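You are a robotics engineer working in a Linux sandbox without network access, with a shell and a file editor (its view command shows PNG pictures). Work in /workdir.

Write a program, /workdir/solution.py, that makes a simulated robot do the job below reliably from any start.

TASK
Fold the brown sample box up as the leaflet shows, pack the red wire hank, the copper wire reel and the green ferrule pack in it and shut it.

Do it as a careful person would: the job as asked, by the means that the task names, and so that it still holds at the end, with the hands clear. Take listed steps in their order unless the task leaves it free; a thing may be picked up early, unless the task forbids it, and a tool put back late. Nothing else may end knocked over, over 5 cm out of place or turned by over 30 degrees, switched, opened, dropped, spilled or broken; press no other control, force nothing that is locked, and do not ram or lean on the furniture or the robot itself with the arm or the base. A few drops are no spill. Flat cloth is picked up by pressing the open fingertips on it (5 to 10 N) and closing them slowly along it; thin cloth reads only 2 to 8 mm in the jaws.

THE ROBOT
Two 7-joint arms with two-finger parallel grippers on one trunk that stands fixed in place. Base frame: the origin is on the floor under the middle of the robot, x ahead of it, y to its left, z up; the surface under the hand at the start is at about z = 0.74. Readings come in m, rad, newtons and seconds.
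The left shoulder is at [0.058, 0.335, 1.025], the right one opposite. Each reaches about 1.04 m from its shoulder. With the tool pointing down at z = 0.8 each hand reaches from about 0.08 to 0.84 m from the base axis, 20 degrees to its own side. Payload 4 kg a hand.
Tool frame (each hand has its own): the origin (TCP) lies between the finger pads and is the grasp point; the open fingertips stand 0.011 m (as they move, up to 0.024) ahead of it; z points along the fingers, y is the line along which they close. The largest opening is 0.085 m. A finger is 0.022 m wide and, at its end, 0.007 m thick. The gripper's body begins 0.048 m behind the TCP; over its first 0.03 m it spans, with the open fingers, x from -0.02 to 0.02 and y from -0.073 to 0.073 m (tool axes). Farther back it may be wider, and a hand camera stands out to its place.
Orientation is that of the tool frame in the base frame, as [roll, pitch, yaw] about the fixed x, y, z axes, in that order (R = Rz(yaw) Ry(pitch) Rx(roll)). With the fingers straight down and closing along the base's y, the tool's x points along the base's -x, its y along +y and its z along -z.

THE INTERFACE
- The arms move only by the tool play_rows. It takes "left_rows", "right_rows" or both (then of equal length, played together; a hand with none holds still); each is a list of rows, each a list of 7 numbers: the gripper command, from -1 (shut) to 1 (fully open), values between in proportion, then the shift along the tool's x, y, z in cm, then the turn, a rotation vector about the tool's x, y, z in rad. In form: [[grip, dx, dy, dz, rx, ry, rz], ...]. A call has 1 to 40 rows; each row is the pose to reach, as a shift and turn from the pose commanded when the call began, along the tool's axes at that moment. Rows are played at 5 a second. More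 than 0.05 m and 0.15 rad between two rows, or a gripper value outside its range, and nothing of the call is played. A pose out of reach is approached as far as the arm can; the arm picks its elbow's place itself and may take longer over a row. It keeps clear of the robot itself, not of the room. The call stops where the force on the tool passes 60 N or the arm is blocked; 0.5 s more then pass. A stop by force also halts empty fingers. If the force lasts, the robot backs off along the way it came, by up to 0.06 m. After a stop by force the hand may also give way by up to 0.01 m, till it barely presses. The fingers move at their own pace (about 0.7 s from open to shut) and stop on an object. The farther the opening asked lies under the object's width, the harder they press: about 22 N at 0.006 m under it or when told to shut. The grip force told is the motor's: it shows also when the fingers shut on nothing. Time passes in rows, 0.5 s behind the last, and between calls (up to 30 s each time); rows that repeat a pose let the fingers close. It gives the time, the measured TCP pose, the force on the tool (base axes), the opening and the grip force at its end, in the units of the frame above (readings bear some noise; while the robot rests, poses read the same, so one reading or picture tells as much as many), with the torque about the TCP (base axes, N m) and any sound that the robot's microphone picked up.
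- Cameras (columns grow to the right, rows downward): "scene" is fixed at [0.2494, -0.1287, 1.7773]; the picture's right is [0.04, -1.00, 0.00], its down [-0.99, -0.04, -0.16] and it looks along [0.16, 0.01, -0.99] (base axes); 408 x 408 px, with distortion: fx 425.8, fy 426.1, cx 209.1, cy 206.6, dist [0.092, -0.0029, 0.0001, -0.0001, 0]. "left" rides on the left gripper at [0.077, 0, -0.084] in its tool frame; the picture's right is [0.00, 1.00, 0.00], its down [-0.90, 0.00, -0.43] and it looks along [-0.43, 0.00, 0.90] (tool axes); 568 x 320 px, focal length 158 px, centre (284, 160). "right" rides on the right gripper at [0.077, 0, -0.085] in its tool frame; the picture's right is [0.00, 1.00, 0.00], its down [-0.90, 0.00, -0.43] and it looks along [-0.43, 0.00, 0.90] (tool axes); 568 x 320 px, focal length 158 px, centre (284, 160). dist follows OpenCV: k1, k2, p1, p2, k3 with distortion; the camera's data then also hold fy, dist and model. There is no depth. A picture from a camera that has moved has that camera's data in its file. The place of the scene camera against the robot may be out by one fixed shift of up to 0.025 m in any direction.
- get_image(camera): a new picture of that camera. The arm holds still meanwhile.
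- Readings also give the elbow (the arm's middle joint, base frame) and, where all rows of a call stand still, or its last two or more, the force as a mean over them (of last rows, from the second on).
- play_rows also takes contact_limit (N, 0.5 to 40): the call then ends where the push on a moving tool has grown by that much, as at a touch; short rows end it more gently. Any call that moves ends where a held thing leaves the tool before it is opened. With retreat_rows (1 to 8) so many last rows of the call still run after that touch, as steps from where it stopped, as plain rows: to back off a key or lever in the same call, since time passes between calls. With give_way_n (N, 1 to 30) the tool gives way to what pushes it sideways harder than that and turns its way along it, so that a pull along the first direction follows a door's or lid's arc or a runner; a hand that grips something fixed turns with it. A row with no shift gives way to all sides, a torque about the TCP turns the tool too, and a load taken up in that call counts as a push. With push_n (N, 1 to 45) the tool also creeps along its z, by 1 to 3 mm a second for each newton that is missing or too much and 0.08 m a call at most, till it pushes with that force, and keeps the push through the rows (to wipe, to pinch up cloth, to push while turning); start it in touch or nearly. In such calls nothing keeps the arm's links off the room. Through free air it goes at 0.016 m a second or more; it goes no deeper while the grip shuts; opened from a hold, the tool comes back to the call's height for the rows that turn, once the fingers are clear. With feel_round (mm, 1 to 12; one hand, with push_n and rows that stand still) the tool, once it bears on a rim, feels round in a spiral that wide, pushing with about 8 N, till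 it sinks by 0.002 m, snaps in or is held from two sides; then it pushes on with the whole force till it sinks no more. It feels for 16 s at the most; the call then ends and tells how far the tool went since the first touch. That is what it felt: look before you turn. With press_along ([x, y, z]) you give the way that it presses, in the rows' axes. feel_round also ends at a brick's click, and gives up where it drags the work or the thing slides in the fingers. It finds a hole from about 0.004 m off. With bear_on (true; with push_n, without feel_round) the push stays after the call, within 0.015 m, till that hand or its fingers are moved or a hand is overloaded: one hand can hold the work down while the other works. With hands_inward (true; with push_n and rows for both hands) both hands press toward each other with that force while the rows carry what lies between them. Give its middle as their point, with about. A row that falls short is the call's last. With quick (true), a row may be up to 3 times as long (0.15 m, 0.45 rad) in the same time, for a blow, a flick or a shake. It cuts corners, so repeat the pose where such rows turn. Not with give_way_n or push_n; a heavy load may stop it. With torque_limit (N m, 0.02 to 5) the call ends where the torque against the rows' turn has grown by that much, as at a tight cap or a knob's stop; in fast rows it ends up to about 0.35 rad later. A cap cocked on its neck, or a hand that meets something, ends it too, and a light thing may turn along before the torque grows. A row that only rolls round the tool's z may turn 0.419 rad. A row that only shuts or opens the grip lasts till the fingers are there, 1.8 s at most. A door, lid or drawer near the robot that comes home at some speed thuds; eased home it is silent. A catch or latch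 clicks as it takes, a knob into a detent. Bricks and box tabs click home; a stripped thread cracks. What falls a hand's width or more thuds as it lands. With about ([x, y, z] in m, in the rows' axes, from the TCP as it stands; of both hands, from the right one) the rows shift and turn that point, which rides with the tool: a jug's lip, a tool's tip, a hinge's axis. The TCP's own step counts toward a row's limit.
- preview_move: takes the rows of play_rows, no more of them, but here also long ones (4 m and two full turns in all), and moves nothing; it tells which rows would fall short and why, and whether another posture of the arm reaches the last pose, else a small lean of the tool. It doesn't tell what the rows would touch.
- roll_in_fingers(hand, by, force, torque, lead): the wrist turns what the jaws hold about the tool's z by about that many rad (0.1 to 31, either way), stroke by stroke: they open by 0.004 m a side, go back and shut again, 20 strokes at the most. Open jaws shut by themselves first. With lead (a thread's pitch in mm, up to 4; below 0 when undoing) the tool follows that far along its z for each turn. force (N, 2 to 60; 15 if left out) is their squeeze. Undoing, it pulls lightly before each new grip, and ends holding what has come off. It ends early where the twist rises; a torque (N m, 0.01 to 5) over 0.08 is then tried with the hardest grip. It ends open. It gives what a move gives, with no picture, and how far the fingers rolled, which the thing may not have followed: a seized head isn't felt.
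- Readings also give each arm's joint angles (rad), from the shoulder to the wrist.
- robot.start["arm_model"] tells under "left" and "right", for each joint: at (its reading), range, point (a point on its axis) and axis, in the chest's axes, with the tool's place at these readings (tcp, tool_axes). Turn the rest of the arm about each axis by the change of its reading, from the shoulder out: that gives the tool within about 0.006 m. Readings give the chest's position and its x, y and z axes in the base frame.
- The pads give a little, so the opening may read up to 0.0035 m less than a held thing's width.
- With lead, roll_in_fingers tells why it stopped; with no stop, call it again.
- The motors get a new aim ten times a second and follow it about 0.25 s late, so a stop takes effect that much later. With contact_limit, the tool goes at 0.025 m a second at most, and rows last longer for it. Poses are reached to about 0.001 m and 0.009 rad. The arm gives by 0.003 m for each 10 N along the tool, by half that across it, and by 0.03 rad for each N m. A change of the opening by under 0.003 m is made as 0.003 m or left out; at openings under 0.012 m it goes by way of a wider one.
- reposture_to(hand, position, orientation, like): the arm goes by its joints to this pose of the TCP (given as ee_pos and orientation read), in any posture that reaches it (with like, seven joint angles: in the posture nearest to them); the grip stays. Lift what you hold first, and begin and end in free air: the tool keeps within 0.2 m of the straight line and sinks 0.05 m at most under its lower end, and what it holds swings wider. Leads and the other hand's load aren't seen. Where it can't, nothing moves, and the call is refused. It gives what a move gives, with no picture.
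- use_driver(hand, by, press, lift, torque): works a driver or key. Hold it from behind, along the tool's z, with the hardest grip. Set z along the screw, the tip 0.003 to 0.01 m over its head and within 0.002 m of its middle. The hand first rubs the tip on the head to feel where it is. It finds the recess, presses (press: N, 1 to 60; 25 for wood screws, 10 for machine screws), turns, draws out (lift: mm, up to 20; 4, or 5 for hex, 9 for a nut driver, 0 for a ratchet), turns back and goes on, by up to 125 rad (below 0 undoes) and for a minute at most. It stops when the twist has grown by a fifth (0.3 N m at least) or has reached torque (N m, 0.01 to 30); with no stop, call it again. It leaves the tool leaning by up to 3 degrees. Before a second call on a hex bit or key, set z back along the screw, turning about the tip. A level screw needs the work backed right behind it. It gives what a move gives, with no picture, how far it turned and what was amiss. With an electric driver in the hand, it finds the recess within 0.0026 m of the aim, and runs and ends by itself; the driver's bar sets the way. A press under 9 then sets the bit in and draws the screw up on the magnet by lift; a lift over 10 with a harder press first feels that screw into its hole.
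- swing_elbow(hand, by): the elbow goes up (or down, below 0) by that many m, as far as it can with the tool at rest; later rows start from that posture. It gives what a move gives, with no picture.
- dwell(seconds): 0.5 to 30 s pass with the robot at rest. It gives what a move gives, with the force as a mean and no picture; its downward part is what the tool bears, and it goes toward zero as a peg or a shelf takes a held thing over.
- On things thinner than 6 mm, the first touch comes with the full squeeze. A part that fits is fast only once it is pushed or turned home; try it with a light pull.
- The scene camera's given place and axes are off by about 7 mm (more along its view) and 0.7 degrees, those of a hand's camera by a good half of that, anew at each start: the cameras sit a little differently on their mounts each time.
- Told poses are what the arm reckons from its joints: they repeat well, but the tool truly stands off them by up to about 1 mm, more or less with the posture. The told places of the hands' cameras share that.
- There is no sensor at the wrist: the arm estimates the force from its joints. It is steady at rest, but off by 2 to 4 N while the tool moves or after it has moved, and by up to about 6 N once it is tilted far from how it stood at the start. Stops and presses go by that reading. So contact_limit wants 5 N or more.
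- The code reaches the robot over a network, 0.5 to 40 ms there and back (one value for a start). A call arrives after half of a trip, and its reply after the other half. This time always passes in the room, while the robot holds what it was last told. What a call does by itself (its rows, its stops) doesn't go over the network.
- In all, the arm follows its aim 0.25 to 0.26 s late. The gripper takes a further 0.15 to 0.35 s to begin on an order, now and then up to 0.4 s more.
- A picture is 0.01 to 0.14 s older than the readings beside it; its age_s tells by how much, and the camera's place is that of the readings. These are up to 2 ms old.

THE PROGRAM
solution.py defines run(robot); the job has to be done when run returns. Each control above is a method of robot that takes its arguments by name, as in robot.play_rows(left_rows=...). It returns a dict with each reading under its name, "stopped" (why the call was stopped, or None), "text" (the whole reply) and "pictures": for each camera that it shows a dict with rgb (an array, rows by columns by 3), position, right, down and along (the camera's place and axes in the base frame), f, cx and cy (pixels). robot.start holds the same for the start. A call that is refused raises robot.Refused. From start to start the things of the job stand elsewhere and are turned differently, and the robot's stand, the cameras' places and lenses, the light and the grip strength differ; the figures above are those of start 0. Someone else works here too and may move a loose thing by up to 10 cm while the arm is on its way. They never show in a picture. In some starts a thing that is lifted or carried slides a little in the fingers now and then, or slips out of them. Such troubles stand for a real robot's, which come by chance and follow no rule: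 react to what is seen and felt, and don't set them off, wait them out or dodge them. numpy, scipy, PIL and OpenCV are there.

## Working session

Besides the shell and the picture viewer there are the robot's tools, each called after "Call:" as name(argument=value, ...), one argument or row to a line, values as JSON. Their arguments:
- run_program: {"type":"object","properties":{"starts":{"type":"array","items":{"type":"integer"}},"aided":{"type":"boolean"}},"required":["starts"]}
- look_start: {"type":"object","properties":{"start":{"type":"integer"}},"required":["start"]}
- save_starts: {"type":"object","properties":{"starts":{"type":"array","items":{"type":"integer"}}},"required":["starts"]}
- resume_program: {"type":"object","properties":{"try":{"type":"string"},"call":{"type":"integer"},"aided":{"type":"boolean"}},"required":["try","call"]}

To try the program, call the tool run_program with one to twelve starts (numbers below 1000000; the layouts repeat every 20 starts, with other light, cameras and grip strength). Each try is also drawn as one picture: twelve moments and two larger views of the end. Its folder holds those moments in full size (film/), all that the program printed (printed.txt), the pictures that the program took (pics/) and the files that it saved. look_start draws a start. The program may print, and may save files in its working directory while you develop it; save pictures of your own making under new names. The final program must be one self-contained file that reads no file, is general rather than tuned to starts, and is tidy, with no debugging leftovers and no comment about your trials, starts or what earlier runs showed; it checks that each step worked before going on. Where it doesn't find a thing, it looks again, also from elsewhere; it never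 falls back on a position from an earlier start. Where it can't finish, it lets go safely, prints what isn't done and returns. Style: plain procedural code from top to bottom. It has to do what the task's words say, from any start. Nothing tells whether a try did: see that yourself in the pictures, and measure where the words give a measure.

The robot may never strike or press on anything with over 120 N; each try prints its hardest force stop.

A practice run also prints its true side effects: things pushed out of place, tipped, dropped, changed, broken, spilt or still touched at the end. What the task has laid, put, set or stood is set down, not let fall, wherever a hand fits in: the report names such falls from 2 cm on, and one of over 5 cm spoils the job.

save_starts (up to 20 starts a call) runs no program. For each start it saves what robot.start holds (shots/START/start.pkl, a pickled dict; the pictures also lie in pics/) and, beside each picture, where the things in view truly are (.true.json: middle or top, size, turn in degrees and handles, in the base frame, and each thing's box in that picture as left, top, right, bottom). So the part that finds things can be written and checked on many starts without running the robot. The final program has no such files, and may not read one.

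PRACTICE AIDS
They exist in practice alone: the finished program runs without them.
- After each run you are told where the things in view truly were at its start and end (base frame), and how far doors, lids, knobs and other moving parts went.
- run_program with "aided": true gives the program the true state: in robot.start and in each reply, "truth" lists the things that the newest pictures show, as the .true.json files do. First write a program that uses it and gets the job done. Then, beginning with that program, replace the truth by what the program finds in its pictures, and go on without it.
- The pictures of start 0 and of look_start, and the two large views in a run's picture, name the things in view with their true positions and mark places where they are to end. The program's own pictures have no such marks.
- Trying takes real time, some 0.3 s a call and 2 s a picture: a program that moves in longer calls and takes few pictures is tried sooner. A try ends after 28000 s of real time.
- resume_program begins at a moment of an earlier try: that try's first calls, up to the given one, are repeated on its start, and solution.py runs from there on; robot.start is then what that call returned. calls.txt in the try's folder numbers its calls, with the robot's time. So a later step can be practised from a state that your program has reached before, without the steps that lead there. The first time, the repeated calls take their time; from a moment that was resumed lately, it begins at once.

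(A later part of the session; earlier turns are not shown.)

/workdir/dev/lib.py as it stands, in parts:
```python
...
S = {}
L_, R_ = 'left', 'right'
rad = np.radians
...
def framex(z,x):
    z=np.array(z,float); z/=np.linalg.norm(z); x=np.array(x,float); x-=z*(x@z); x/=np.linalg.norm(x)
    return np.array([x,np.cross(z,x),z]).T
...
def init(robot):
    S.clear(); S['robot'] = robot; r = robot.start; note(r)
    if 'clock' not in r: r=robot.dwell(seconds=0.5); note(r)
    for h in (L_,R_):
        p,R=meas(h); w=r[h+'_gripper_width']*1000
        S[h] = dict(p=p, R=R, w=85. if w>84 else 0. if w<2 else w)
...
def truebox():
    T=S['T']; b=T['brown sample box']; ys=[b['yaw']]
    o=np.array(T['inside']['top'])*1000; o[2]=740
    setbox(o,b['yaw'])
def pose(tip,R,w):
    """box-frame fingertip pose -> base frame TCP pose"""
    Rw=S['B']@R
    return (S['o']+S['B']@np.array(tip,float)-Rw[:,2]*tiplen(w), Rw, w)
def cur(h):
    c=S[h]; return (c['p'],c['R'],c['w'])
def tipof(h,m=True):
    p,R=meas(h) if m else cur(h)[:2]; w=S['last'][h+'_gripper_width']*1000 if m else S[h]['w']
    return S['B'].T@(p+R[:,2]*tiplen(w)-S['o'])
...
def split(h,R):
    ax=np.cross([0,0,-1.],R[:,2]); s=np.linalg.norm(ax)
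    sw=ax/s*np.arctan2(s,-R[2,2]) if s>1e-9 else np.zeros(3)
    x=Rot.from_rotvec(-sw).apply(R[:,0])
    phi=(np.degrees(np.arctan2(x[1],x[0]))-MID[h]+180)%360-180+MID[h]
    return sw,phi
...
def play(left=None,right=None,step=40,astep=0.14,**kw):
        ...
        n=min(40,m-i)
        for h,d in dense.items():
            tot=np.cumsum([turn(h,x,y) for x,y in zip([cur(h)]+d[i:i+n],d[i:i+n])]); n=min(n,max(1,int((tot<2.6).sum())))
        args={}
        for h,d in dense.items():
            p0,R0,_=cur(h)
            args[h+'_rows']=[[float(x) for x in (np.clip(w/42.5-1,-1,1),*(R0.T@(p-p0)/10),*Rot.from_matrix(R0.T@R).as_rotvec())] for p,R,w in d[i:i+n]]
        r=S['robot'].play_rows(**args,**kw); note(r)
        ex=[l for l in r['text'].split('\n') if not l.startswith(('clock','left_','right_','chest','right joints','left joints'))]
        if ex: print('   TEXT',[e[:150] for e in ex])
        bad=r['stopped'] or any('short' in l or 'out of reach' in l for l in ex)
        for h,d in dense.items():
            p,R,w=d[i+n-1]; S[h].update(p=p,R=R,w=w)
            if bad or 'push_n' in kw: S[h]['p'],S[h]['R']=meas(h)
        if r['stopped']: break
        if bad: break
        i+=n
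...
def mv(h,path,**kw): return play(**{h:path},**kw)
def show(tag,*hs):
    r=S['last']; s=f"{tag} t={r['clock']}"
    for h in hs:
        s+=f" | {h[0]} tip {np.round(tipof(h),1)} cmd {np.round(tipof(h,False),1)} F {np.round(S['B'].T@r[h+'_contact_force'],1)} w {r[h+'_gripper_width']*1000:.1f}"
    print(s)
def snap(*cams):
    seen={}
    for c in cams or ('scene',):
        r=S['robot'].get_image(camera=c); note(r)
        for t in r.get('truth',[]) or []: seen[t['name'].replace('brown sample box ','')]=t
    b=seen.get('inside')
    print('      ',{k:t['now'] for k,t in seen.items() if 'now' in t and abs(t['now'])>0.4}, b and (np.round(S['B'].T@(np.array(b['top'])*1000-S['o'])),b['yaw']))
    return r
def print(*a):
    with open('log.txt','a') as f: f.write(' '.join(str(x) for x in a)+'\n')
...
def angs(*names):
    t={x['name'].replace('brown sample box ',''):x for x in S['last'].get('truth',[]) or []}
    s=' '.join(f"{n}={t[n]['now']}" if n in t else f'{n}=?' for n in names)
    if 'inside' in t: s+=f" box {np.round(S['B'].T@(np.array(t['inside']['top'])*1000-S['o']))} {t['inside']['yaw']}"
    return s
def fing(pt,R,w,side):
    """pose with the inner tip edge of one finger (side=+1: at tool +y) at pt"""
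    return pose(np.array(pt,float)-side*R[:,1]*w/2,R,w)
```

```bash
cd /workdir; ./lg
```

```text
/workdir/runs/007_start10
above t=7.0 | l tip [ 20.  -59.8   8.1] cmd [ 20. -60.   8.] F [3.5 0.5 1. ] w 0.0 | r tip [99.8 29.3 24.5] cmd [100.  30.  25.] F [ 0.2  1.3 -0.3] w 85.2
bear t=9.2 | l tip [ 19.7 -60.3   3. ] cmd [ 19.7 -60.3   3. ] F [12.2 -6.4 34.6] w 0.0
       {} (array([0., 0., 3.]), 171.0)
   TEXT ["stopped in row 7 (right hand): the force on the tool changed by as much as was asked; the commanded pose now lies on the row's line, as far along as t"]
touch t=12.2 | r tip [99.8 30.4  4.4] cmd [99.8 30.4  4.3] F [-1.6  0.7  3.6] w 85.2
z 0.21674020911351483 6 3
push t=13.2 | r tip [94.1 29.5  4.5] cmd [93.7 30.   4.7] F [2.5 0.8 2. ] w 85.2 | l tip [ 19.5 -60.1   3. ] cmd [ 19.7 -60.3   3. ] F [11.9 -6.1 34.2] w 0.0
push t=14.1 | r tip [91.8 29.8  4.6] cmd [90.7 30.   4.7] F [ 3.4 -0.3  0.9] w 85.2 | l tip [ 19.3 -60.    3. ] cmd [ 19.7 -60.3   3. ] F [11.8 -6.2 34.2] w 0.0
push t=15.0 | r tip [91.7 29.9  4.7] cmd [89.2 30.   4.7] F [ 4.5 -0.3 -0.7] w 85.2 | l tip [ 19.3 -60.    3. ] cmd [ 19.7 -60.3   3. ] F [11.8 -5.9 34. ] w 0.0
a3 right side=1.7 box [-1.  1.  3.] 171.0 t=15.9 | r tip [91.4 29.9  6.4] cmd [89.2 30.   7.3] F [ 3.7 -0.  -2. ] w 85.2
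a6 right side=4.1 box [-1.  1.  3.] 171.0 t=16.9 | r tip [91.  29.9  8.4] cmd [89.  30.   9.9] F [ 2.7 -0.4 -2.8] w 85.2
a10 right side=0.4 box [-1.  1.  3.] 171.0 t=17.8 | r tip [88.6 29.4 13.5] cmd [88.5 30.  13.3] F [ 0.2 -1.3 -0.2] w 85.2
a20 right side=0.4 box [-1.  1.  3.] 171.0 t=19.5 | r tip [86.5 30.  21.7] cmd [86.2 30.  21.8] F [ 1.1  0.3 -0.7] w 85.2
a30 right side=0.4 box [-1.  1.  3.] 171.0 t=21.0 | r tip [82.3 29.2 29.5] cmd [82.5 30.  29.7] F [ 0.3 -0.2 -1.4] w 85.2
       {} (array([-1.,  1.,  3.]), 171.0)
       {} (array([-1.,  1.,  3.]), 171.0)
   TEXT ["stopped in row 6 (right hand): the force on the tool changed by as much as was asked; the commanded pose now lies on the row's line, as far along as t"]
touch t=25.1 | r tip [100.3  29.5   4.8] cmd [100.3  29.5   4.7] F [-1.4 -0.4  0.3] w 85.2
z 0.624839769867582 6 5
push t=26.0 | r tip [93.6 30.4  5.3] cmd [93.7 30.   5.1] F [-0.4  0.3  0.2] w 85.2 | l tip [ 18.5 -59.5   2.8] cmd [ 19.7 -60.3   3. ] F [10.6 -5.  33.6] w 0.0
push t=26.9 | r tip [90.1 29.9  5.9] cmd [89.7 30.   5.1] F [ 2.3 -1.3  3.2] w 85.2 | l tip [ 18.5 -59.4   2.8] cmd [ 19.7 -60.3   3. ] F [10.6 -4.8 33.4] w 0.0
push t=27.9 | r tip [87.7 29.8  6.8] cmd [87.2 30.   5.1] F [ 4.6 -0.2  3.5] w 85.2 | l tip [ 18.5 -59.4   2.8] cmd [ 19.7 -60.3   3. ] F [10.5 -4.7 33.4] w 0.0
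a3 right side=0.0 box [-1.  1.  3.] 171.0 t=28.8 | r tip [86.5 30.5  7.4] cmd [87.2 30.   7.6] F [2.2 0.3 0.9] w 85.2
a6 right side=0.0 box [-1.  1.  3.] 171.0 t=29.7 | r tip [86.3 29.7  9.9] cmd [87.  30.  10.1] F [ 0.1 -0.1 -0.2] w 85.2
a10 right side=0.0 box [-1.  1.  3.] 171.0 t=30.6 | r tip [86.1 29.9 13.3] cmd [86.5 30.  13.4] F [ 0.9  0.1 -0.3] w 85.2
a20 right side=0.0 box [-1.  1.  3.] 171.0 t=32.2 | r tip [83.6 29.8 22. ] cmd [84.3 30.  21.5] F [-0.4 -1.2 -1.5] w 85.2
a30 right side=0.0 box [-1.  1.  3.] 171.0 t=33.7 | r tip [80.  30.  29.2] cmd [80.8 30.  29.1] F [ 0.5  0.1 -0.6] w 85.2
       {} (array([-1.,  1.,  3.]), 171.0)
       {} (array([-1.,  1.,  3.]), 171.0)
   TEXT ["stopped in row 7 (right hand): the force on the tool changed by as much as was asked; the commanded pose now lies on the row's line, as far along as t"]
touch t=37.6 | r tip [100.7  30.4   9.3] cmd [100.6  30.4   9.1] F [-0.9 -0.7  2.4] w 85.6
z 0.7640773004842576 12 4
push t=38.6 | r tip [93.8 29.7  9.8] cmd [94.4 30.   9.6] F [1.3 0.  0.3] w 85.2 | l tip [ 18.3 -59.4   2.9] cmd [ 19.7 -60.3   3. ] F [ 9.8 -4.2 33.4] w 0.0
push t=39.5 | r tip [91.  29.4  9.5] cmd [90.9 30.   9.6] F [2.7 0.5 3.1] w 85.2 | l tip [ 18.2 -59.4   2.9] cmd [ 19.7 -60.3   3. ] F [ 9.7 -4.2 33.3] w 0.0
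push t=40.4 | r tip [90.8 29.4  9.2] cmd [88.9 30.   9.6] F [4.1 0.9 3.4] w 85.2 | l tip [ 18.2 -59.3   2.9] cmd [ 19.7 -60.3   3. ] F [ 9.5 -4.2 33.1] w 0.0
a3 right side=1.6 box [-2.  2.  3.] 171.0 t=41.4 | r tip [90.2 29.8 11.3] cmd [88.9 30.  12.2] F [ 3.8 -0.7 -1.1] w 85.2
a6 right side=4.0 box [-2.  2.  3.] 171.0 t=42.3 | r tip [89.8 30.  13.5] cmd [88.7 30.  14.7] F [ 2.1 -2.1 -1.8] w 85.2
a10 right side=0.6 box [-2.  2.  3.] 171.0 t=43.2 | r tip [87.4 29.8 17.8] cmd [88.2 30.  18.1] F [-1.1  0.4 -1. ] w 85.2
a20 right side=0.6 box [-2.  2.  3.] 171.0 t=44.7 | r tip [85.5 29.4 25.8] cmd [86.  30.  26.4] F [-0.1  0.1 -1.3] w 85.2
a30 right side=0.6 box [-2.  2.  3.] 171.0 t=46.3 | r tip [81.7 29.5 34.2] cmd [82.4 30.  34.1] F [0.8 0.3 0. ] w 85.2
       {'right side': 0.6} (array([-2.,  2.,  3.]), 171.0)
       {'right side': 0.6} (array([-2.,  2.,  3.]), 171.0)
```

```bash
cd /workdir; cat > dev/e1.py <<'E'
def run(robot):
    init(robot); truebox()
    DOWN=[0,0,-1]
    Rh=framex([0,np.sin(rad(30)),-np.cos(rad(30))],[-1,0,0])
    Rr=framex(DOWN,[0,-1,0])
    play(pose([20,-50,150],Rh,0),pose([100,30,150],Rr,85))
    play(pose([20,-50,8],Rh,0),pose([100,30,25],Rr,85)); show('above',L_,R_)
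    r=mv(L_,[cur(L_)]*8,push_n=40,bear_on=True,press_along=list(Rh.T@DOWN)); show('bear',L_)
    snap('left')
    for lean,push in ((3,8),):
        Rr=framex([-np.sin(rad(lean)),0,-np.cos(rad(lean))],[0,-1,0]); sd=np.sign(Rr[0,1])
        mv(R_,fing([142,30,8],Rr,85,sd),step=10)
        r=mv(R_,fing([142,30,-5],Rr,85,sd),step=2,contact_limit=6); show('touch',R_)
        z=(tipof(R_)+sd*Rr[:,1]*42.5)[2]-1; print('z',z,lean,push)
        for u in (136,134.5-push/2,134.5-push):
            mv(R_,[fing([u,30,z],Rr,85,sd)]*2); show('push',R_,L_)
        for a in (3,6,10,20,30,45):
            r=53-push
            mv(R_,[fing([81.5+r*np.cos(rad(a)),30,z+r*np.sin(rad(a))],Rr,85,sd)],step=2); show(f'a{a} '+angs('right side'),R_)
        snap('left')
        mv(R_,fing([142,30,30],Rr,85,sd),step=10); snap('left')
E
cat dev/lib.py dev/e1.py > solution.py
```

```text
(no output)
```

Call:
run_program(
  starts=[10],
  aided=true,
)

```text
start 10: the program ran to its end; ended at 24 s after 19 calls; force stops 1, the hardest at 60 N; side effects: sample box is still touched; picture: runs/008_start10/film.png
truly, at the start (base frame, m): brown sample box middle [0.491, -0.127, 0.741], turned 171.0 degrees; red wire hank middle [0.448, 0.239, 0.749], turned -142.0 degrees; brown sample box inside top [0.491, -0.129, 0.743], turned 171.0 degrees; copper wire reel middle [0.295, 0.158, 0.75], turned 99.0 degrees; green ferrule pack middle [0.304, 0.043, 0.75], turned -4.0 degrees; brown sample box inner wall middle [0.519, 0.043, 0.741], turned to -0.0 degrees (shut 90.0, open 0.0); brown sample box wall top middle [0.514, 0.014, 0.741], turned to -0.0 degrees (shut 90.0, open 0.0); brown sample box back wall middle [0.473, -0.239, 0.741], turned to -0.0 degrees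 (shut 90.0, open 0.0); brown sample box front wall middle [0.509, -0.015, 0.741], turned to -0.0 degrees (shut 90.0, open 0.0); brown sample box left back ear middle [0.58, -0.255, 0.741], turned to 0.0 degrees (shut 90.0, open 0.0); brown sample box left side middle [0.598, -0.144, 0.741], turned to -0.0 degrees (shut 90.0, open 0.0); brown sample box right front ear middle [0.402, 0.001, 0.741], turned to -0.0 degrees (shut 90.0, open 0.0); leaflet middle [0.759, -0.175, 0.873], turned -89.0 degrees; brown sample box right back ear middle [0.367, -0.221, 0.741], turned to 0.0 degrees (shut 90.0, open 0.0); brown sample box right side middle [0.384, -0.11, 0.741], turned to -0.0 degrees (shut 90.0, open 0.0); brown sample box left front ear middle [0.616, -0.033, 0.741], turned to -0.0 degrees (shut 90.0, open 0.0)
truly, at the end (base frame, m): brown sample box middle [0.498, -0.13, 0.741], turned 171.0 degrees; red wire hank middle [0.448, 0.239, 0.749], turned -142.0 degrees; brown sample box inside top [0.498, -0.131, 0.743], turned 171.0 degrees; copper wire reel middle [0.295, 0.158, 0.75], turned 99.0 degrees; green ferrule pack middle [0.304, 0.043, 0.75], turned -4.0 degrees; brown sample box right side middle [0.391, -0.114, 0.742], turned to 0.9 degrees (shut 90.0, open 0.0); brown sample box front wall middle [0.515, -0.018, 0.742], turned to 0.1 degrees (shut 90.0, open 0.0); brown sample box wall top middle [0.519, 0.012, 0.742], turned to -0.0 degrees (shut 90.0, open 0.0); brown sample box right back ear middle [0.374, -0.225, 0.742], turned to 0.0 degrees (shut 90.0, open 0.0); brown sample box right front ear middle [0.408, -0.002, 0.742], turned to 0.0 degrees (shut 90.0, open 0.0); brown sample box inner wall middle [0.524, 0.041, 0.742], turned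 to -0.0 degrees (shut 90.0, open 0.0); brown sample box left front ear middle [0.622, -0.035, 0.742], turned to 0.0 degrees (shut 90.0, open 0.0); brown sample box back wall middle [0.481, -0.242, 0.741], turned to 0.0 degrees (shut 90.0, open 0.0); brown sample box left side middle [0.605, -0.146, 0.742], turned to 0.0 degrees (shut 90.0, open 0.0); brown sample box right lid wing middle [0.368, -0.337, 0.742], turned to 0.0 degrees (shut 90.0, open 0.0); brown sample box left back ear middle [0.588, -0.257, 0.742], turned to 0.0 degrees (shut 90.0, open 0.0)
truly, parts that move: brown sample box inner wall turns from 90 (shut) to 0 (open) degrees: -0 at the start, -0 to -0 on the way, -0 at the end; brown sample box wall top turns from 90 (shut) to 0 (open) degrees: -0 at the start, -0 to -0 on the way, -0 at the end; brown sample box back wall turns from 90 (shut) to 0 (open) degrees: -0 at the start, -0 to -0 on the way, 0 at the end; brown sample box front wall turns from 90 (shut) to 0 (open) degrees: -0 at the start, -0 to 0.1 on the way, 0.1 at the end; brown sample box left back ear turns from 90 (shut) to 0 (open) degrees: 0 at the start, 0 to 0 on the way, 0 at the end; brown sample box left side turns from 90 (shut) to 0 (open) degrees: -0 at the start, -0 to -0 on the way, 0 at the end; brown sample box right front ear turns from 90 (shut) to 0 (open) degrees: -0 at the start, -0 to -0 on the way, 0 at the end; brown sample box right back ear turns from 90 (shut) to 0 (open) degrees: 0 at the start, 0 to 0 on the way, 0 at the end
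```

```bash
cd /workdir; ./lg
```

```text
/workdir/runs/008_start10
above t=7.0 | l tip [ 20.6 -49.3   7.3] cmd [ 20. -50.   8.] F [3.3 0.8 1.6] w 0.0 | r tip [100.   30.4  24.2] cmd [100.  30.  25.] F [0.7 0.9 0.3] w 85.2
bear t=9.2 | l tip [ 19.2 -49.4   2.8] cmd [ 19.2 -49.4   2.8] F [13.9 -7.6 41.5] w 0.0
       {} (array([0., 0., 3.]), 171.0)
   TEXT ["stopped in row 7 (right hand): the force on the tool changed by as much as was asked; the commanded pose now lies on the row's line, as far along as t"]
touch t=12.1 | r tip [99.7 29.3  2.2] cmd [99.7 29.3  2.1] F [ 0.9 -0.8  1.9] w 85.2
z -1.0051833791312124 3 8
push t=13.0 | r tip [94.3 30.5  1.4] cmd [93.6 30.   1.2] F [2.6 0.1 2.9] w 85.2 | l tip [ 18.9 -49.1   2.8] cmd [ 19.2 -49.4   2.8] F [13.4 -7.4 41.2] w 0.0
push t=13.9 | r tip [91.2 30.5  1.3] cmd [88.1 30.   1.2] F [ 6.  -1.4  2.3] w 85.2 | l tip [ 18.8 -49.1   2.8] cmd [ 19.2 -49.4   2.8] F [13.1 -6.8 41. ] w 0.0
   TEXT ['stops so far: 1, the hardest at 60 N', 'stopped in row 2 (left hand): the force on the tool passed its limit at 60 N (the readings are from after the stop); the commanded pose is now the mea']
push t=14.9 | r tip [89.7 32.   0.9] cmd [89.7 32.   0.8] F [ 1.3 -0.4  0.8] w 85.2 | l tip [ 17.1 -47.4   4.8] cmd [ 19.2 -49.4   2.8] F [ 4.8 -0.8  3.3] w 8.9
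   TEXT ['stops so far: 1, the hardest at 60 N']
a3 right side=1.0 box [-6.  1.  3.] 171.0 t=16.2 | r tip [85.  30.   2.8] cmd [84.  30.   3.6] F [ 4.1  1.5 -0.1] w 85.2
   TEXT ['stops so far: 1, the hardest at 60 N']
a6 right side=3.4 box [-7.  1.  3.] 171.0 t=17.1 | r tip [84.8 30.   5.2] cmd [83.8 30.   5.9] F [ 2.4  1.9 -1.3] w 85.2
   TEXT ['stops so far: 1, the hardest at 60 N']
a10 right side=0.9 box [-7.  1.  3.] 171.0 t=18.1 | r tip [82.3 29.8  9. ] cmd [83.4 30.   9. ] F [ 0.5 -1.1 -0.1] w 85.2
   TEXT ['stops so far: 1, the hardest at 60 N']
a20 right side=0.9 box [-7.  1.  3.] 171.0 t=19.4 | r tip [80.8 29.6 16.7] cmd [81.3 30.  16.6] F [ 1.3  0.1 -0.5] w 85.2
   TEXT ['stops so far: 1, the hardest at 60 N']
a30 right side=0.9 box [-7.  1.  3.] 171.0 t=20.7 | r tip [77.9 29.5 23.5] cmd [78.  30.  23.7] F [ 0.4  0.3 -1.1] w 85.2
   TEXT ['stops so far: 1, the hardest at 60 N']
a45 right side=0.9 box [-7.  1.  3.] 171.0 t=22.4 | r tip [70.1 29.4 33.4] cmd [70.9 30.  33. ] F [ 0.6  0.8 -1.2] w 85.2
       {'right side': 0.9} (array([-7.,  1.,  3.]), 171.0)
   TEXT ['stops so far: 1, the hardest at 60 N']
       {'right side': 0.9} (array([-7.,  1.,  3.]), 171.0)
```

```bash
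cd /workdir; sed -i "s/('clock','left_','right_','chest','right joints','left joints')/('clock','left_','right_','chest','right joints','left joints','stops so far')/" dev/lib.py
cat > dev/e1.py <<'E'
def run(robot):
    init(robot); truebox()
    DOWN=[0,0,-1]
    Rh=framex([0,np.sin(rad(15)),-np.cos(rad(15))],[0,-1,0])
    if split(L_,S['B']@Rh)[1]>100: pass
    Rr=framex(DOWN,[0,-1,0])
    play(pose([20,-60,150],Rh,0),pose([100,40,150],Rr,85))
    play(pose([20,-60,8],Rh,0),pose([100,40,25],Rr,85)); show('above',L_,R_); print(S['last']['left_joint angles'],S['last']['right_joint angles'])
    r=mv(L_,[cur(L_)]*8,push_n=32,bear_on=True,press_along=list(Rh.T@DOWN)); show('bear',L_)
    snap('left')
    for lean,push in ((3,8),):
        Rr=framex([-np.sin(rad(lean)),0,-np.cos(rad(lean))],[0,-1,0]); sd=np.sign(Rr[0,1])
        mv(R_,fing([142,40,8],Rr,85,sd),step=10)
        r=mv(R_,fing([142,40,-5],Rr,85,sd),step=2,contact_limit=6); show('touch',R_)
        z=(tipof(R_)+sd*Rr[:,1]*42.5)[2]-1; print('z',z,lean,push)
        for u in (136,134.5-push/2,134.5-push):
            mv(R_,[fing([u,40,z],Rr,85,sd)]*2); show('push',R_,L_)
        for a in (3,6,10,20,30,45):
            r=53-push
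            mv(R_,[fing([81.5+r*np.cos(rad(a)),40,z+r*np.sin(rad(a))],Rr,85,sd)],step=2); show(f'a{a} '+angs('right side'),R_)
        snap('left')
        mv(R_,fing([142,40,30],Rr,85,sd),step=10); snap('left')
E
sed -i 's/Rh=framex(\[0,np.sin(rad(15)),-np.cos(rad(15))\],\[0,-1,0\])/Rh=framex([0,np.sin(rad(25)),-np.cos(rad(25))],[0,1,0])/; s/Rr=framex(DOWN,\[0,-1,0\])/Rr=framex(DOWN,[0,1,0])/; s/-np.cos(rad(lean))\],\[0,-1,0\])/-np.cos(rad(lean))],[0,1,0])/' dev/e1.py
cat dev/lib.py dev/e1.py > solution.py
```

```text
(no output)
```

Call:
run_program(
  starts=[10],
  aided=true,
)

```text
start 10: the program ran to its end; ended at 27 s after 19 calls; force stops 0; side effects: sample box is still touched; picture: runs/009_start10/film.png
truly, at the start (base frame, m): brown sample box middle [0.491, -0.127, 0.741], turned 171.0 degrees; red wire hank middle [0.448, 0.239, 0.749], turned -142.0 degrees; brown sample box inside top [0.491, -0.129, 0.743], turned 171.0 degrees; copper wire reel middle [0.295, 0.158, 0.75], turned 99.0 degrees; green ferrule pack middle [0.304, 0.043, 0.75], turned -4.0 degrees; brown sample box inner wall middle [0.519, 0.043, 0.741], turned to -0.0 degrees (shut 90.0, open 0.0); brown sample box wall top middle [0.514, 0.014, 0.741], turned to -0.0 degrees (shut 90.0, open 0.0); brown sample box back wall middle [0.473, -0.239, 0.741], turned to -0.0 degrees (shut 90.0, open 0.0); brown sample box front wall middle [0.509, -0.015, 0.741], turned to -0.0 degrees (shut 90.0, open 0.0); brown sample box left back ear middle [0.58, -0.255, 0.741], turned to 0.0 degrees (shut 90.0, open 0.0); brown sample box left side middle [0.598, -0.144, 0.741], turned to -0.0 degrees (shut 90.0, open 0.0); brown sample box right front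 ear middle [0.402, 0.001, 0.741], turned to -0.0 degrees (shut 90.0, open 0.0); leaflet middle [0.759, -0.175, 0.873], turned -89.0 degrees; brown sample box right back ear middle [0.367, -0.221, 0.741], turned to 0.0 degrees (shut 90.0, open 0.0); brown sample box right side middle [0.384, -0.11, 0.741], turned to -0.0 degrees (shut 90.0, open 0.0); brown sample box left front ear middle [0.616, -0.033, 0.741], turned to -0.0 degrees (shut 90.0, open 0.0)
truly, at the end (base frame, m): brown sample box middle [0.495, -0.129, 0.741], turned 172.0 degrees; red wire hank middle [0.448, 0.239, 0.749], turned -142.0 degrees; brown sample box inside top [0.495, -0.131, 0.743], turned 172.0 degrees; copper wire reel middle [0.295, 0.158, 0.75], turned 99.0 degrees; green ferrule pack middle [0.304, 0.043, 0.75], turned -4.0 degrees; brown sample box front wall middle [0.511, -0.017, 0.741], turned to 0.0 degrees (shut 90.0, open 0.0); brown sample box right side middle [0.388, -0.114, 0.741], turned to 0.0 degrees (shut 90.0, open 0.0); brown sample box wall top middle [0.516, 0.013, 0.742], turned to -0.0 degrees (shut 90.0, open 0.0); brown sample box right back ear middle [0.373, -0.225, 0.742], turned to 0.0 degrees (shut 90.0, open 0.0); brown sample box right front ear middle [0.404, -0.002, 0.741], turned to 0.0 degrees (shut 90.0, open 0.0); brown sample box inner wall middle [0.52, 0.042, 0.742], turned to -0.0 degrees (shut 90.0, open 0.0); brown sample box back wall middle [0.479, -0.241, 0.741], turned to 0.0 degrees (shut 90.0, open 0.0); brown sample box left front ear middle [0.618, -0.033, 0.742], turned to 0.0 degrees (shut 90.0, open 0.0); brown sample box left side middle [0.603, -0.144, 0.742], turned to 0.1 degrees (shut 90.0, open 0.0); brown sample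 box right lid wing middle [0.367, -0.338, 0.742], turned to 0.0 degrees (shut 90.0, open 0.0); brown sample box lid middle [0.464, -0.348, 0.742], turned to -0.0 degrees (shut 90.0, open 0.0)
truly, parts that move: brown sample box inner wall turns from 90 (shut) to 0 (open) degrees: -0 at the start, -0 to -0 on the way, -0 at the end; brown sample box wall top turns from 90 (shut) to 0 (open) degrees: -0 at the start, -0 to -0 on the way, -0 at the end; brown sample box back wall turns from 90 (shut) to 0 (open) degrees: -0 at the start, -0 to -0 on the way, 0 at the end; brown sample box front wall turns from 90 (shut) to 0 (open) degrees: -0 at the start, -0 to -0 on the way, 0 at the end; brown sample box left back ear turns from 90 (shut) to 0 (open) degrees: 0 at the start, 0 to 0 on the way, 0 at the end; brown sample box left side turns from 90 (shut) to 0 (open) degrees: -0 at the start, -0 to 0.1 on the way, 0.1 at the end; brown sample box right front ear turns from 90 (shut) to 0 (open) degrees: -0 at the start, -0 to -0 on the way, 0 at the end; brown sample box right back ear turns from 90 (shut) to 0 (open) degrees: 0 at the start, 0 to 0 on the way, 0 at the end
```

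```bash
cd /workdir; ./lg
```

```text
/workdir/runs/009_start10
above t=10.6 | l tip [ 19.7 -59.6   8.7] cmd [ 20. -60.   8.] F [3.5 0.2 0.3] w 0.0 | r tip [99.6 40.3 24.9] cmd [100.  40.  25.] F [0.6 0.4 1.4] w 85.2
[0.237, 0.93, -0.48, 1.607, -0.063, 0.503, 1.271] [0.604, 0.606, 0.15, 2.108, -0.197, 0.442, -2.03]
bear t=12.7 | l tip [ 19.2 -60.    6.5] cmd [ 19.2 -60.    6.5] F [11.6 -7.5 31.5] w 0.0
       {} (array([0., 0., 3.]), 171.0)
   TEXT ["stopped in row 7 (right hand): the force on the tool changed by as much as was asked; the commanded pose now lies on the row's line, as far along as t"]
touch t=15.7 | r tip [99.3 40.2  1.9] cmd [99.3 40.2  1.8] F [0.6 0.7 1.1] w 85.2
z -1.309761958000708 3 8
push t=16.7 | r tip [94.4 39.7  2. ] cmd [93.6 40.   0.9] F [ 2.7 -0.5  2.5] w 85.2 | l tip [ 19.1 -59.7   6.6] cmd [ 19.2 -60.    6.5] F [11.1 -7.2 31.1] w 0.0
push t=17.6 | r tip [91.1 40.   2.2] cmd [88.1 40.   0.9] F [ 5.8 -1.6  2. ] w 85.6 | l tip [ 18.6 -59.5   6.7] cmd [ 19.2 -60.    6.5] F [10.2 -7.  30.5] w 0.0
push t=18.5 | r tip [89.6 40.9  1.7] cmd [84.1 40.   0.9] F [7.4 0.3 4.7] w 85.6 | l tip [ 17.6 -59.2   6.3] cmd [ 19.2 -60.    6.5] F [ 9.8 -5.9 30.6] w 0.0
a3 right side=0.0 box [-3.  1.  3.] 172.0 t=19.5 | r tip [88.6 41.4  1.8] cmd [84.  40.   3.3] F [6.8 1.1 0.3] w 85.2
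a6 right side=2.1 box [-3.  1.  3.] 172.0 t=20.4 | r tip [88.3 41.4  3.7] cmd [83.8 40.   5.6] F [ 6.3  1.5 -1.4] w 85.2
a10 right side=5.5 box [-3.  1.  3.] 172.0 t=21.3 | r tip [87.5 41.8  7. ] cmd [83.4 40.   8.7] F [ 5.6  1.4 -2.4] w 85.2
a20 right side=0.0 box [-4.  1.  3.] 172.0 t=22.6 | r tip [80.5 39.9 15.8] cmd [81.3 40.  16.3] F [ 1.1 -0.2 -1.5] w 85.2
a30 right side=0.0 box [-4.  1.  3.] 172.0 t=24.0 | r tip [78.6 40.2 23.8] cmd [78.  40.  23.4] F [ 0.6 -0.1 -0.8] w 85.2
a45 right side=0.0 box [-4.  1.  3.] 172.0 t=25.7 | r tip [71.  39.3 32.8] cmd [70.9 40.  32.7] F [ 0.7  1.4 -0.5] w 85.2
       {} (array([-4.,  1.,  3.]), 172.0)
       {} (array([-4.,  1.,  3.]), 172.0)
```

```bash
cd /workdir; cat > dev/e1.py <<'E'
def run(robot):
    init(robot); truebox()
    DOWN=[0,0,-1]
    Rh=framex([0,np.sin(rad(25)),-np.cos(rad(25))],[0,1,0])
    Rr=framex(DOWN,[0,1,0])
    play(pose([20,-50,150],Rh,0),pose([100,40,150],Rr,85))
    play(pose([20,-50,9],Rh,0),pose([100,40,25],Rr,85)); show('above',L_,R_)
    snap('left')
    lean,push=3,13
    Rr=framex([-np.sin(rad(lean)),0,-np.cos(rad(lean))],[0,1,0]); sd=np.sign(Rr[0,1])
    mv(R_,fing([142,40,8],Rr,85,sd),step=10)
    r=mv(R_,fing([142,40,-5],Rr,85,sd),step=2,contact_limit=6); show('touch',R_)
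    z=(tipof(R_)+sd*Rr[:,1]*42.5)[2]-1.5; print('z',z,lean,push)
    mv(L_,pose([20,-50,6],Rh,0)); show('h',L_)
    for k in (1,2,3):
        mv(L_,[pose([20+3*k,-50-2.5*k,6-4*k],Rh,0)]*2); show('h '+angs(),L_)
    for u in (136,134.5-push/3,134.5-push*2/3,134.5-push):
        play(left=[pose([29+(134.5-u)*.4,-57.5,-6],Rh,0)],right=[fing([u,40,z],Rr,85,sd)]); show('push '+angs(),R_,L_)
    a0=0
    for a in (10,20,30,45,60):
        r=53-push
        mv(R_,[fing([81.5+r*np.cos(rad(b)),40,z+53*np.sin(rad(b))],Rr,85,sd) for b in np.linspace(a0,a,4)[1:]],step=20); show(f'a{a} '+angs('right side'),R_); a0=a
    snap('left')
    mv(R_,fing([142,40,30],Rr,85,sd),step=10); snap('left')
E
cat dev/lib.py dev/e1.py > solution.py
```

```text
(no output)
```

Call:
run_program(
  starts=[10],
  aided=true,
)

```text
start 10: the program ran to its end; ended at 27 s after 22 calls; force stops 0; side effects: sample box is still touched; picture: runs/010_start10/film.png
truly, at the start (base frame, m): brown sample box middle [0.491, -0.127, 0.741], turned 171.0 degrees; red wire hank middle [0.448, 0.239, 0.749], turned -142.0 degrees; brown sample box inside top [0.491, -0.129, 0.743], turned 171.0 degrees; copper wire reel middle [0.295, 0.158, 0.75], turned 99.0 degrees; green ferrule pack middle [0.304, 0.043, 0.75], turned -4.0 degrees; brown sample box inner wall middle [0.519, 0.043, 0.741], turned to -0.0 degrees (shut 90.0, open 0.0); brown sample box wall top middle [0.514, 0.014, 0.741], turned to -0.0 degrees (shut 90.0, open 0.0); brown sample box back wall middle [0.473, -0.239, 0.741], turned to -0.0 degrees (shut 90.0, open 0.0); brown sample box front wall middle [0.509, -0.015, 0.741], turned to -0.0 degrees (shut 90.0, open 0.0); brown sample box left back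 ear middle [0.58, -0.255, 0.741], turned to 0.0 degrees (shut 90.0, open 0.0); brown sample box left side middle [0.598, -0.144, 0.741], turned to -0.0 degrees (shut 90.0, open 0.0); brown sample box right front ear middle [0.402, 0.001, 0.741], turned to -0.0 degrees (shut 90.0, open 0.0); leaflet middle [0.759, -0.175, 0.873], turned -89.0 degrees; brown sample box right back ear middle [0.367, -0.221, 0.741], turned to 0.0 degrees (shut 90.0, open 0.0); brown sample box right side middle [0.384, -0.11, 0.741], turned to -0.0 degrees (shut 90.0, open 0.0); brown sample box left front ear middle [0.616, -0.033, 0.741], turned to -0.0 degrees (shut 90.0, open 0.0)
truly, at the end (base frame, m): brown sample box middle [0.496, -0.119, 0.741], turned 176.0 degrees; red wire hank middle [0.448, 0.239, 0.749], turned -142.0 degrees; brown sample box inside top [0.496, -0.121, 0.743], turned 176.0 degrees; copper wire reel middle [0.295, 0.158, 0.75], turned 99.0 degrees; green ferrule pack middle [0.304, 0.043, 0.75], turned -4.0 degrees; brown sample box right side middle [0.389, -0.111, 0.741], turned to 0.0 degrees (shut 90.0, open 0.0); brown sample box front wall middle [0.505, -0.006, 0.742], turned to 0.0 degrees (shut 90.0, open 0.0); brown sample box right back ear middle [0.38, -0.223, 0.742], turned to 0.0 degrees (shut 90.0, open 0.0); brown sample box wall top middle [0.508, 0.023, 0.742], turned to -0.0 degrees (shut 90.0, open 0.0); brown sample box right front ear middle [0.398, 0.001, 0.742], turned to 0.0 degrees (shut 90.0, open 0.0); brown sample box inner wall middle [0.51, 0.053, 0.742], turned to -0.0 degrees (shut 90.0, open 0.0); brown sample box back wall middle [0.488, -0.232, 0.741], turned to 0.0 degrees (shut 90.0, open 0.0); brown sample box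 left front ear middle [0.613, -0.015, 0.742], turned to 0.0 degrees (shut 90.0, open 0.0); brown sample box left side middle [0.604, -0.128, 0.742], turned to 0.1 degrees (shut 90.0, open 0.0); brown sample box right lid wing middle [0.382, -0.336, 0.742], turned to 0.0 degrees (shut 90.0, open 0.0); brown sample box lid middle [0.479, -0.34, 0.742], turned to -0.0 degrees (shut 90.0, open 0.0)
truly, parts that move: brown sample box inner wall turns from 90 (shut) to 0 (open) degrees: -0 at the start, -0 to -0 on the way, -0 at the end; brown sample box wall top turns from 90 (shut) to 0 (open) degrees: -0 at the start, -0 to -0 on the way, -0 at the end; brown sample box back wall turns from 90 (shut) to 0 (open) degrees: -0 at the start, -0 to -0 on the way, 0 at the end; brown sample box front wall turns from 90 (shut) to 0 (open) degrees: -0 at the start, -0 to -0 on the way, 0 at the end; brown sample box left back ear turns from 90 (shut) to 0 (open) degrees: 0 at the start, 0 to 0.1 on the way, 0.1 at the end; brown sample box left side turns from 90 (shut) to 0 (open) degrees: -0 at the start, -0 to 0.1 on the way, 0.1 at the end; brown sample box right front ear turns from 90 (shut) to 0 (open) degrees: -0 at the start, -0 to -0 on the way, 0 at the end; brown sample box right back ear turns from 90 (shut) to 0 (open) degrees: 0 at the start, 0 to 0 on the way, 0 at the end
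```

```bash
cd /workdir; ./lg
```

```text
/workdir/runs/010_start10
above t=10.6 | l tip [ 20.3 -49.5   9.2] cmd [ 20. -50.   9.] F [3.4 0.  0.5] w 0.0 | r tip [99.8 40.2 24.8] cmd [100.  40.  25.] F [0.5 0.3 1.5] w 85.2
       {} (array([0., 0., 3.]), 171.0)
   TEXT ["stopped in row 7 (right hand): the force on the tool changed by as much as was asked; the commanded pose now lies on the row's line, as far along as t"]
touch t=13.5 | r tip [99.2 40.   1.9] cmd [99.2 40.   1.8] F [ 0.1 -0.5  2. ] w 85.2
z -1.8081502845985273 3 13
h t=14.2 | l tip [ 20.  -50.1   7.2] cmd [ 20. -50.   6.] F [ 2.8 -0.2  3.3] w 0.0
h  box [0. 0. 3.] 171.0 t=15.2 | l tip [ 20.2 -50.2   7. ] cmd [ 23.  -52.5   2. ] F [1.1 1.6 8. ] w 0.0
h  box [ 1. -1.  3.] 171.0 t=16.1 | l tip [ 21.4 -51.6   6.8] cmd [ 26. -55.  -2.] F [-0.5  3.9 11.8] w 0.0
h  box [ 1. -2.  3.] 171.0 t=17.0 | l tip [ 22.3 -52.7   6.6] cmd [ 29.  -57.5  -6. ] F [-2.2  5.2 15.9] w 0.0
push  box [ 1. -2.  3.] 171.0 t=17.8 | r tip [94.3 40.2  1.9] cmd [93.6 40.   0.4] F [ 3.4 -0.6  4.6] w 85.2 | l tip [ 22.3 -52.9   6.6] cmd [ 28.4 -57.5  -6. ] F [-1.3  5.3 16.5] w 0.0
push  box [ 1. -4.  3.] 172.0 t=18.5 | r tip [91.9 40.6  1.8] cmd [87.7 40.   0.4] F [ 7.  -0.5  4.3] w 85.6 | l tip [ 22.3 -54.1   6.7] cmd [ 30.7 -57.5  -6. ] F [-3.5  4.6 15.6] w 0.0
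push  box [-1. -5.  3.] 173.0 t=19.2 | r tip [89.9 41.2  1.7] cmd [83.4 40.   0.4] F [10.6  1.4  6.3] w 85.6 | l tip [ 22.1 -55.2   6.6] cmd [ 32.5 -57.5  -6. ] F [-5.6  3.6 17. ] w 0.0
push  box [-3. -8.  3.] 174.0 t=19.9 | r tip [86.9 42.   1.6] cmd [79.1 40.   0.4] F [12.4  3.7  6.3] w 85.6 | l tip [ 22.8 -57.    6.8] cmd [ 34.2 -57.5  -6. ] F [-5.7  0.7 18.7] w 0.0
a10 right side=6.6 box [-4. -9.  3.] 175.0 t=21.1 | r tip [84.7 43.1  7.9] cmd [78.5 40.   9.6] F [ 8.5  3.  -3.2] w 85.6
a20 right side=14.8 box [-5. -9.  3.] 176.0 t=22.2 | r tip [82.3 43.1 16.2] cmd [76.6 40.  18.5] F [ 8.9  2.6 -2.9] w 85.2
a30 right side=0.0 box [-4. -9.  3.] 176.0 t=23.3 | r tip [74.  39.7 27.4] cmd [73.7 40.  26.9] F [ 0.8 -1.1 -1.7] w 85.2
a45 right side=0.0 box [-4. -9.  3.] 176.0 t=24.5 | r tip [67.2 39.7 38.2] cmd [67.3 40.  37.9] F [-0.1  0.5 -1.3] w 85.2
a60 right side=0.0 box [-4. -9.  3.] 176.0 t=25.6 | r tip [58.8 40.1 47. ] cmd [59.1 40.  46.3] F [ 0.2  0.8 -0.5] w 85.2
       {} (array([-4., -9.,  3.]), 176.0)
       {} (array([-4., -9.,  3.]), 176.0)
```

```bash
cd /workdir; cat > dev/kin.py <<'E'
import numpy as np, pickle
from scipy.spatial.transform import Rotation as Rot
M=pickle.load(open('/workdir/shots/10/start.pkl','rb'))['arm_model']
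CH=np.array([0,0,1.025])
def fk(h,q,full=False):
    m=M[h]; R=np.eye(3); t=np.zeros(3); P=[];A=[]
    for i in range(7):
        a=np.array(m['axis'][i]); a=a/np.linalg.norm(a); p=np.array(m['point'][i])
        P.append(R@p+t+CH); A.append(R@a)
        Ri=Rot.from_rotvec(a*(q[i]-m['at'][i])).as_matrix()
        t=R@(p-Ri@p)+t; R=R@Ri
    tcp=R@np.array(m['tcp'])+t+CH; Rt=R@np.array(m['tool_axes']).T
    return (tcp,Rt,np.array(P),np.array(A)) if full else (tcp,Rt)
def jac(h,q,off=0):
    p,R,P,A=fk(h,q,True); p=p+R[:,2]*off
    return np.vstack([np.cross(A,p-P).T,A.T])
E
cat > fit.py <<'E'
import sys; sys.path.insert(0,'dev')
from kin import *
np.set_printoptions(precision=2,suppress=True)
B=Rot.from_euler('z',171,degrees=True).as_matrix()
ql=[0.237,0.93,-0.48,1.607,-0.063,0.503,1.271]; qr=[0.604,0.606,0.15,2.108,-0.197,0.442,-2.03]
print(fk('left',ql),fk('right',qr))
D=[('left',ql,(2.8,-2.3,-5),(-2.3,1.6,7.5)),('left',ql,(4.6,-3.4,-8.8),(-3.9,3.9,11.3)),('left',ql,(6.7,-4.8,-12.6),(-5.6,5.2,15.4)),('left',ql,(11.4,-0.5,-12.8),(-9.1,0.7,18.2)),
('right',qr,(-7.8,-2,-1.2),(11.9,3.4,6)),('right',qr,(-6.5,-1.2,-1.3),(10.1,1.1,6)),('right',qr,(-5.7,-3.1,2.3),(8.4,2.3,-3.2))]
A=[];b=[]
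for h,q,d,F in D:
    J=B.T@jac(h,q,0.02)[:3]; F=np.array(F)
    A.append(np.array([J[:,:4]@J[:,:4].T@F,J[:,4:]@J[:,4:].T@F]).T); b.append(-np.array(d)/1000)
A=np.vstack(A);b=np.hstack(b); x=np.linalg.lstsq(A,b,rcond=None)[0]; print(1/x); print((A@x*1000).reshape(-1,3),(b*1000).reshape(-1,3))
for h,q in (('left',ql),('right',qr)):
    J=B.T@jac(h,q,0.02)[:3]; C=J@np.diag([x[0]]*4+[x[1]]*3)@J.T*1000; print(C, np.linalg.inv(C)@[0,0,1])
E
python3 fit.py
```

```text
(array([ 0.48, -0.06,  0.77]), array([[-0.14, -0.99, -0.06],
       [-0.89,  0.15, -0.42],
       [ 0.42, -0.  , -0.91]])) (array([ 0.39, -0.15,  0.78]), array([[-0.16, -0.99, -0.  ],
       [-0.99,  0.16, -0.  ],
       [ 0.  ,  0.  , -1.  ]]))
[ 706.22 5778.51]
[[ -3.69   2.26   4.91]
 [ -5.51   4.34   7.88]
 [ -7.77   5.77  10.8 ]
 [-12.56   2.3   12.27]
 [  6.23   1.8   -1.6 ]
 [  4.98   0.41  -0.88]
 [  5.87   2.39  -2.73]] [[ -2.8   2.3   5. ]
 [ -4.6   3.4   8.8]
 [ -6.7   4.8  12.6]
 [-11.4   0.5  12.8]
 [  7.8   2.    1.2]
 [  6.5   1.2   1.3]
 [  5.7   3.1  -2.3]]
[[ 0.79  0.26 -0.3 ]
 [ 0.26  0.71  0.23]
 [-0.3   0.23  0.51]] [ 2.5  -2.35  4.48]
[[ 0.6   0.07 -0.2 ]
 [ 0.07  0.55 -0.16]
 [-0.2  -0.16  0.22]] [2.53 2.11 8.45]
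```

```bash
cd /workdir; cat >> dev/lib.py <<'E'
def force(h): return S['B'].T@np.array(S['last'][h+'_contact_force'])
def shifted(h,d):
    p,R,w=cur(h); return (p+S['B']@np.array(d,float),R,w)
E
cat > dev/e1.py <<'E'
def run(robot):
    init(robot); truebox()
    DOWN=[0,0,-1]
    Rh=framex([np.sin(rad(20)),0,-np.cos(rad(20))],[-1,0,0])
    Rr=framex(DOWN,[0,-1,0])
    play(pose([-55,0,150],Rh,0),pose([100,0,150],Rr,85))
    play(pose([-55,0,9],Rh,0),pose([100,0,25],Rr,85)); show('above',L_,R_)
    f0=force(L_)
    snap('right')
    lean,push=3,11
    Rr=framex([-np.sin(rad(lean)),0,-np.cos(rad(lean))],[0,-1,0]); sd=np.sign(Rr[0,1])
    mv(R_,fing([142,0,8],Rr,85,sd),step=10)
    r=mv(R_,fing([142,0,-5],Rr,85,sd),step=2,contact_limit=6); show('touch',R_)
    z=(tipof(R_)+sd*Rr[:,1]*42.5)[2]-1.5; print('z',z,lean,push)
    mv(L_,pose([-55,0,5],Rh,0)); show('h',L_)
    for want in ([0,0,12],[0,0,24],[-3,0,32],[-3,0,32]):
        mv(L_,[shifted(L_,-0.6*(np.array(want)-(force(L_)-f0)))]*2); show('h '+angs(),L_)
    for u in (135,134.5-push/3,134.5-push*2/3,134.5-push):
        play(left=[shifted(L_,[push/3*(u<134),0,0])],right=[fing([u,0,z],Rr,85,sd)]); show('push '+angs(),R_,L_)
    a0=0
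    def arc(a0,a,r): return [fing([81.5+r*np.cos(rad(b)),0,z+1.5+(r+3)*np.sin(rad(b))],Rr,85,sd) for b in np.linspace(a0,a,4)[1:]]
    for a in (10,20,30,40,50,60,50,40,30,20,10,0):
        mv(R_,arc(a0,a,53-push),step=20); show(f'a{a} '+angs('right side'),R_); a0=a
    snap('right')
    mv(R_,fing([142,0,30],Rr,85,sd),step=10); snap('right')
E
cat dev/lib.py dev/e1.py > solution.py
```

```text
(no output)
```

Call:
run_program(
  starts=[10],
  aided=true,
)

```text
start 10: the program ran to its end; ended at 39 s after 29 calls; force stops 0; side effects: none; picture: runs/011_start10/film.png
truly, at the start (base frame, m): brown sample box middle [0.491, -0.127, 0.741], turned 171.0 degrees; red wire hank middle [0.448, 0.239, 0.749], turned -142.0 degrees; brown sample box inside top [0.491, -0.129, 0.743], turned 171.0 degrees; copper wire reel middle [0.295, 0.158, 0.75], turned 99.0 degrees; green ferrule pack middle [0.304, 0.043, 0.75], turned -4.0 degrees; brown sample box inner wall middle [0.519, 0.043, 0.741], turned to -0.0 degrees (shut 90.0, open 0.0); brown sample box wall top middle [0.514, 0.014, 0.741], turned to -0.0 degrees (shut 90.0, open 0.0); brown sample box back wall middle [0.473, -0.239, 0.741], turned to -0.0 degrees (shut 90.0, open 0.0); brown sample box front wall middle [0.509, -0.015, 0.741], turned to -0.0 degrees (shut 90.0, open 0.0); brown sample box left back ear middle [0.58, -0.255, 0.741], turned to 0.0 degrees (shut 90.0, open 0.0); brown sample box left side middle [0.598, -0.144, 0.741], turned to -0.0 degrees (shut 90.0, open 0.0); brown sample box right front ear middle [0.402, 0.001, 0.741], turned to -0.0 degrees (shut 90.0, open 0.0); leaflet middle [0.759, -0.175, 0.873], turned -89.0 degrees; brown sample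 box right back ear middle [0.367, -0.221, 0.741], turned to 0.0 degrees (shut 90.0, open 0.0); brown sample box right side middle [0.384, -0.11, 0.741], turned to -0.0 degrees (shut 90.0, open 0.0); brown sample box left front ear middle [0.616, -0.033, 0.741], turned to -0.0 degrees (shut 90.0, open 0.0)
truly, at the end (base frame, m): brown sample box middle [0.503, -0.131, 0.742], turned 170.0 degrees; red wire hank middle [0.448, 0.239, 0.749], turned -142.0 degrees; brown sample box inside top [0.503, -0.133, 0.743], turned 170.0 degrees; copper wire reel middle [0.295, 0.158, 0.75], turned 99.0 degrees; green ferrule pack middle [0.304, 0.043, 0.75], turned -4.0 degrees; brown sample box right side middle [0.397, -0.112, 0.742], turned to -0.0 degrees (shut 90.0, open 0.0); brown sample box front wall middle [0.523, -0.02, 0.742], turned to 0.0 degrees (shut 90.0, open 0.0); brown sample box right back ear middle [0.377, -0.223, 0.742], turned to 0.0 degrees (shut 90.0, open 0.0); brown sample box left side middle [0.61, -0.151, 0.742], turned to 0.0 degrees (shut 90.0, open 0.0); brown sample box right front ear middle [0.417, -0.002, 0.742], turned to 0.0 degrees (shut 90.0, open 0.0); brown sample box wall top middle [0.528, 0.009, 0.742], turned to -0.0 degrees (shut 90.0, open 0.0); brown sample box left front ear middle [0.629, -0.04, 0.742], turned to 0.0 degrees (shut 90.0, open 0.0); brown sample box inner wall middle [0.534, 0.038, 0.742], turned to -0.0 degrees (shut 90.0, open 0.0); brown sample box back wall middle [0.483, -0.243, 0.742], turned to -0.0 degrees (shut 90.0, open 0.0); brown sample box left back ear middle [0.589, -0.261, 0.742], turned to 0.0 degrees (shut 90.0, open 0.0); brown sample box right lid wing middle [0.367, -0.335, 0.742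], turned to 0.0 degrees (shut 90.0, open 0.0)
truly, parts that move: brown sample box inner wall turns from 90 (shut) to 0 (open) degrees: -0 at the start, -0 to -0 on the way, -0 at the end; brown sample box wall top turns from 90 (shut) to 0 (open) degrees: -0 at the start, -0 to -0 on the way, -0 at the end; brown sample box back wall turns from 90 (shut) to 0 (open) degrees: -0 at the start, -0 to -0 on the way, -0 at the end; brown sample box front wall turns from 90 (shut) to 0 (open) degrees: -0 at the start, -0 to -0 on the way, 0 at the end; brown sample box left back ear turns from 90 (shut) to 0 (open) degrees: 0 at the start, 0 to 0 on the way, 0 at the end; brown sample box left side turns from 90 (shut) to 0 (open) degrees: -0 at the start, -0 to -0 on the way, 0 at the end; brown sample box right front ear turns from 90 (shut) to 0 (open) degrees: -0 at the start, -0 to -0 on the way, 0 at the end; brown sample box right back ear turns from 90 (shut) to 0 (open) degrees: 0 at the start, 0 to 0 on the way, 0 at the end
```

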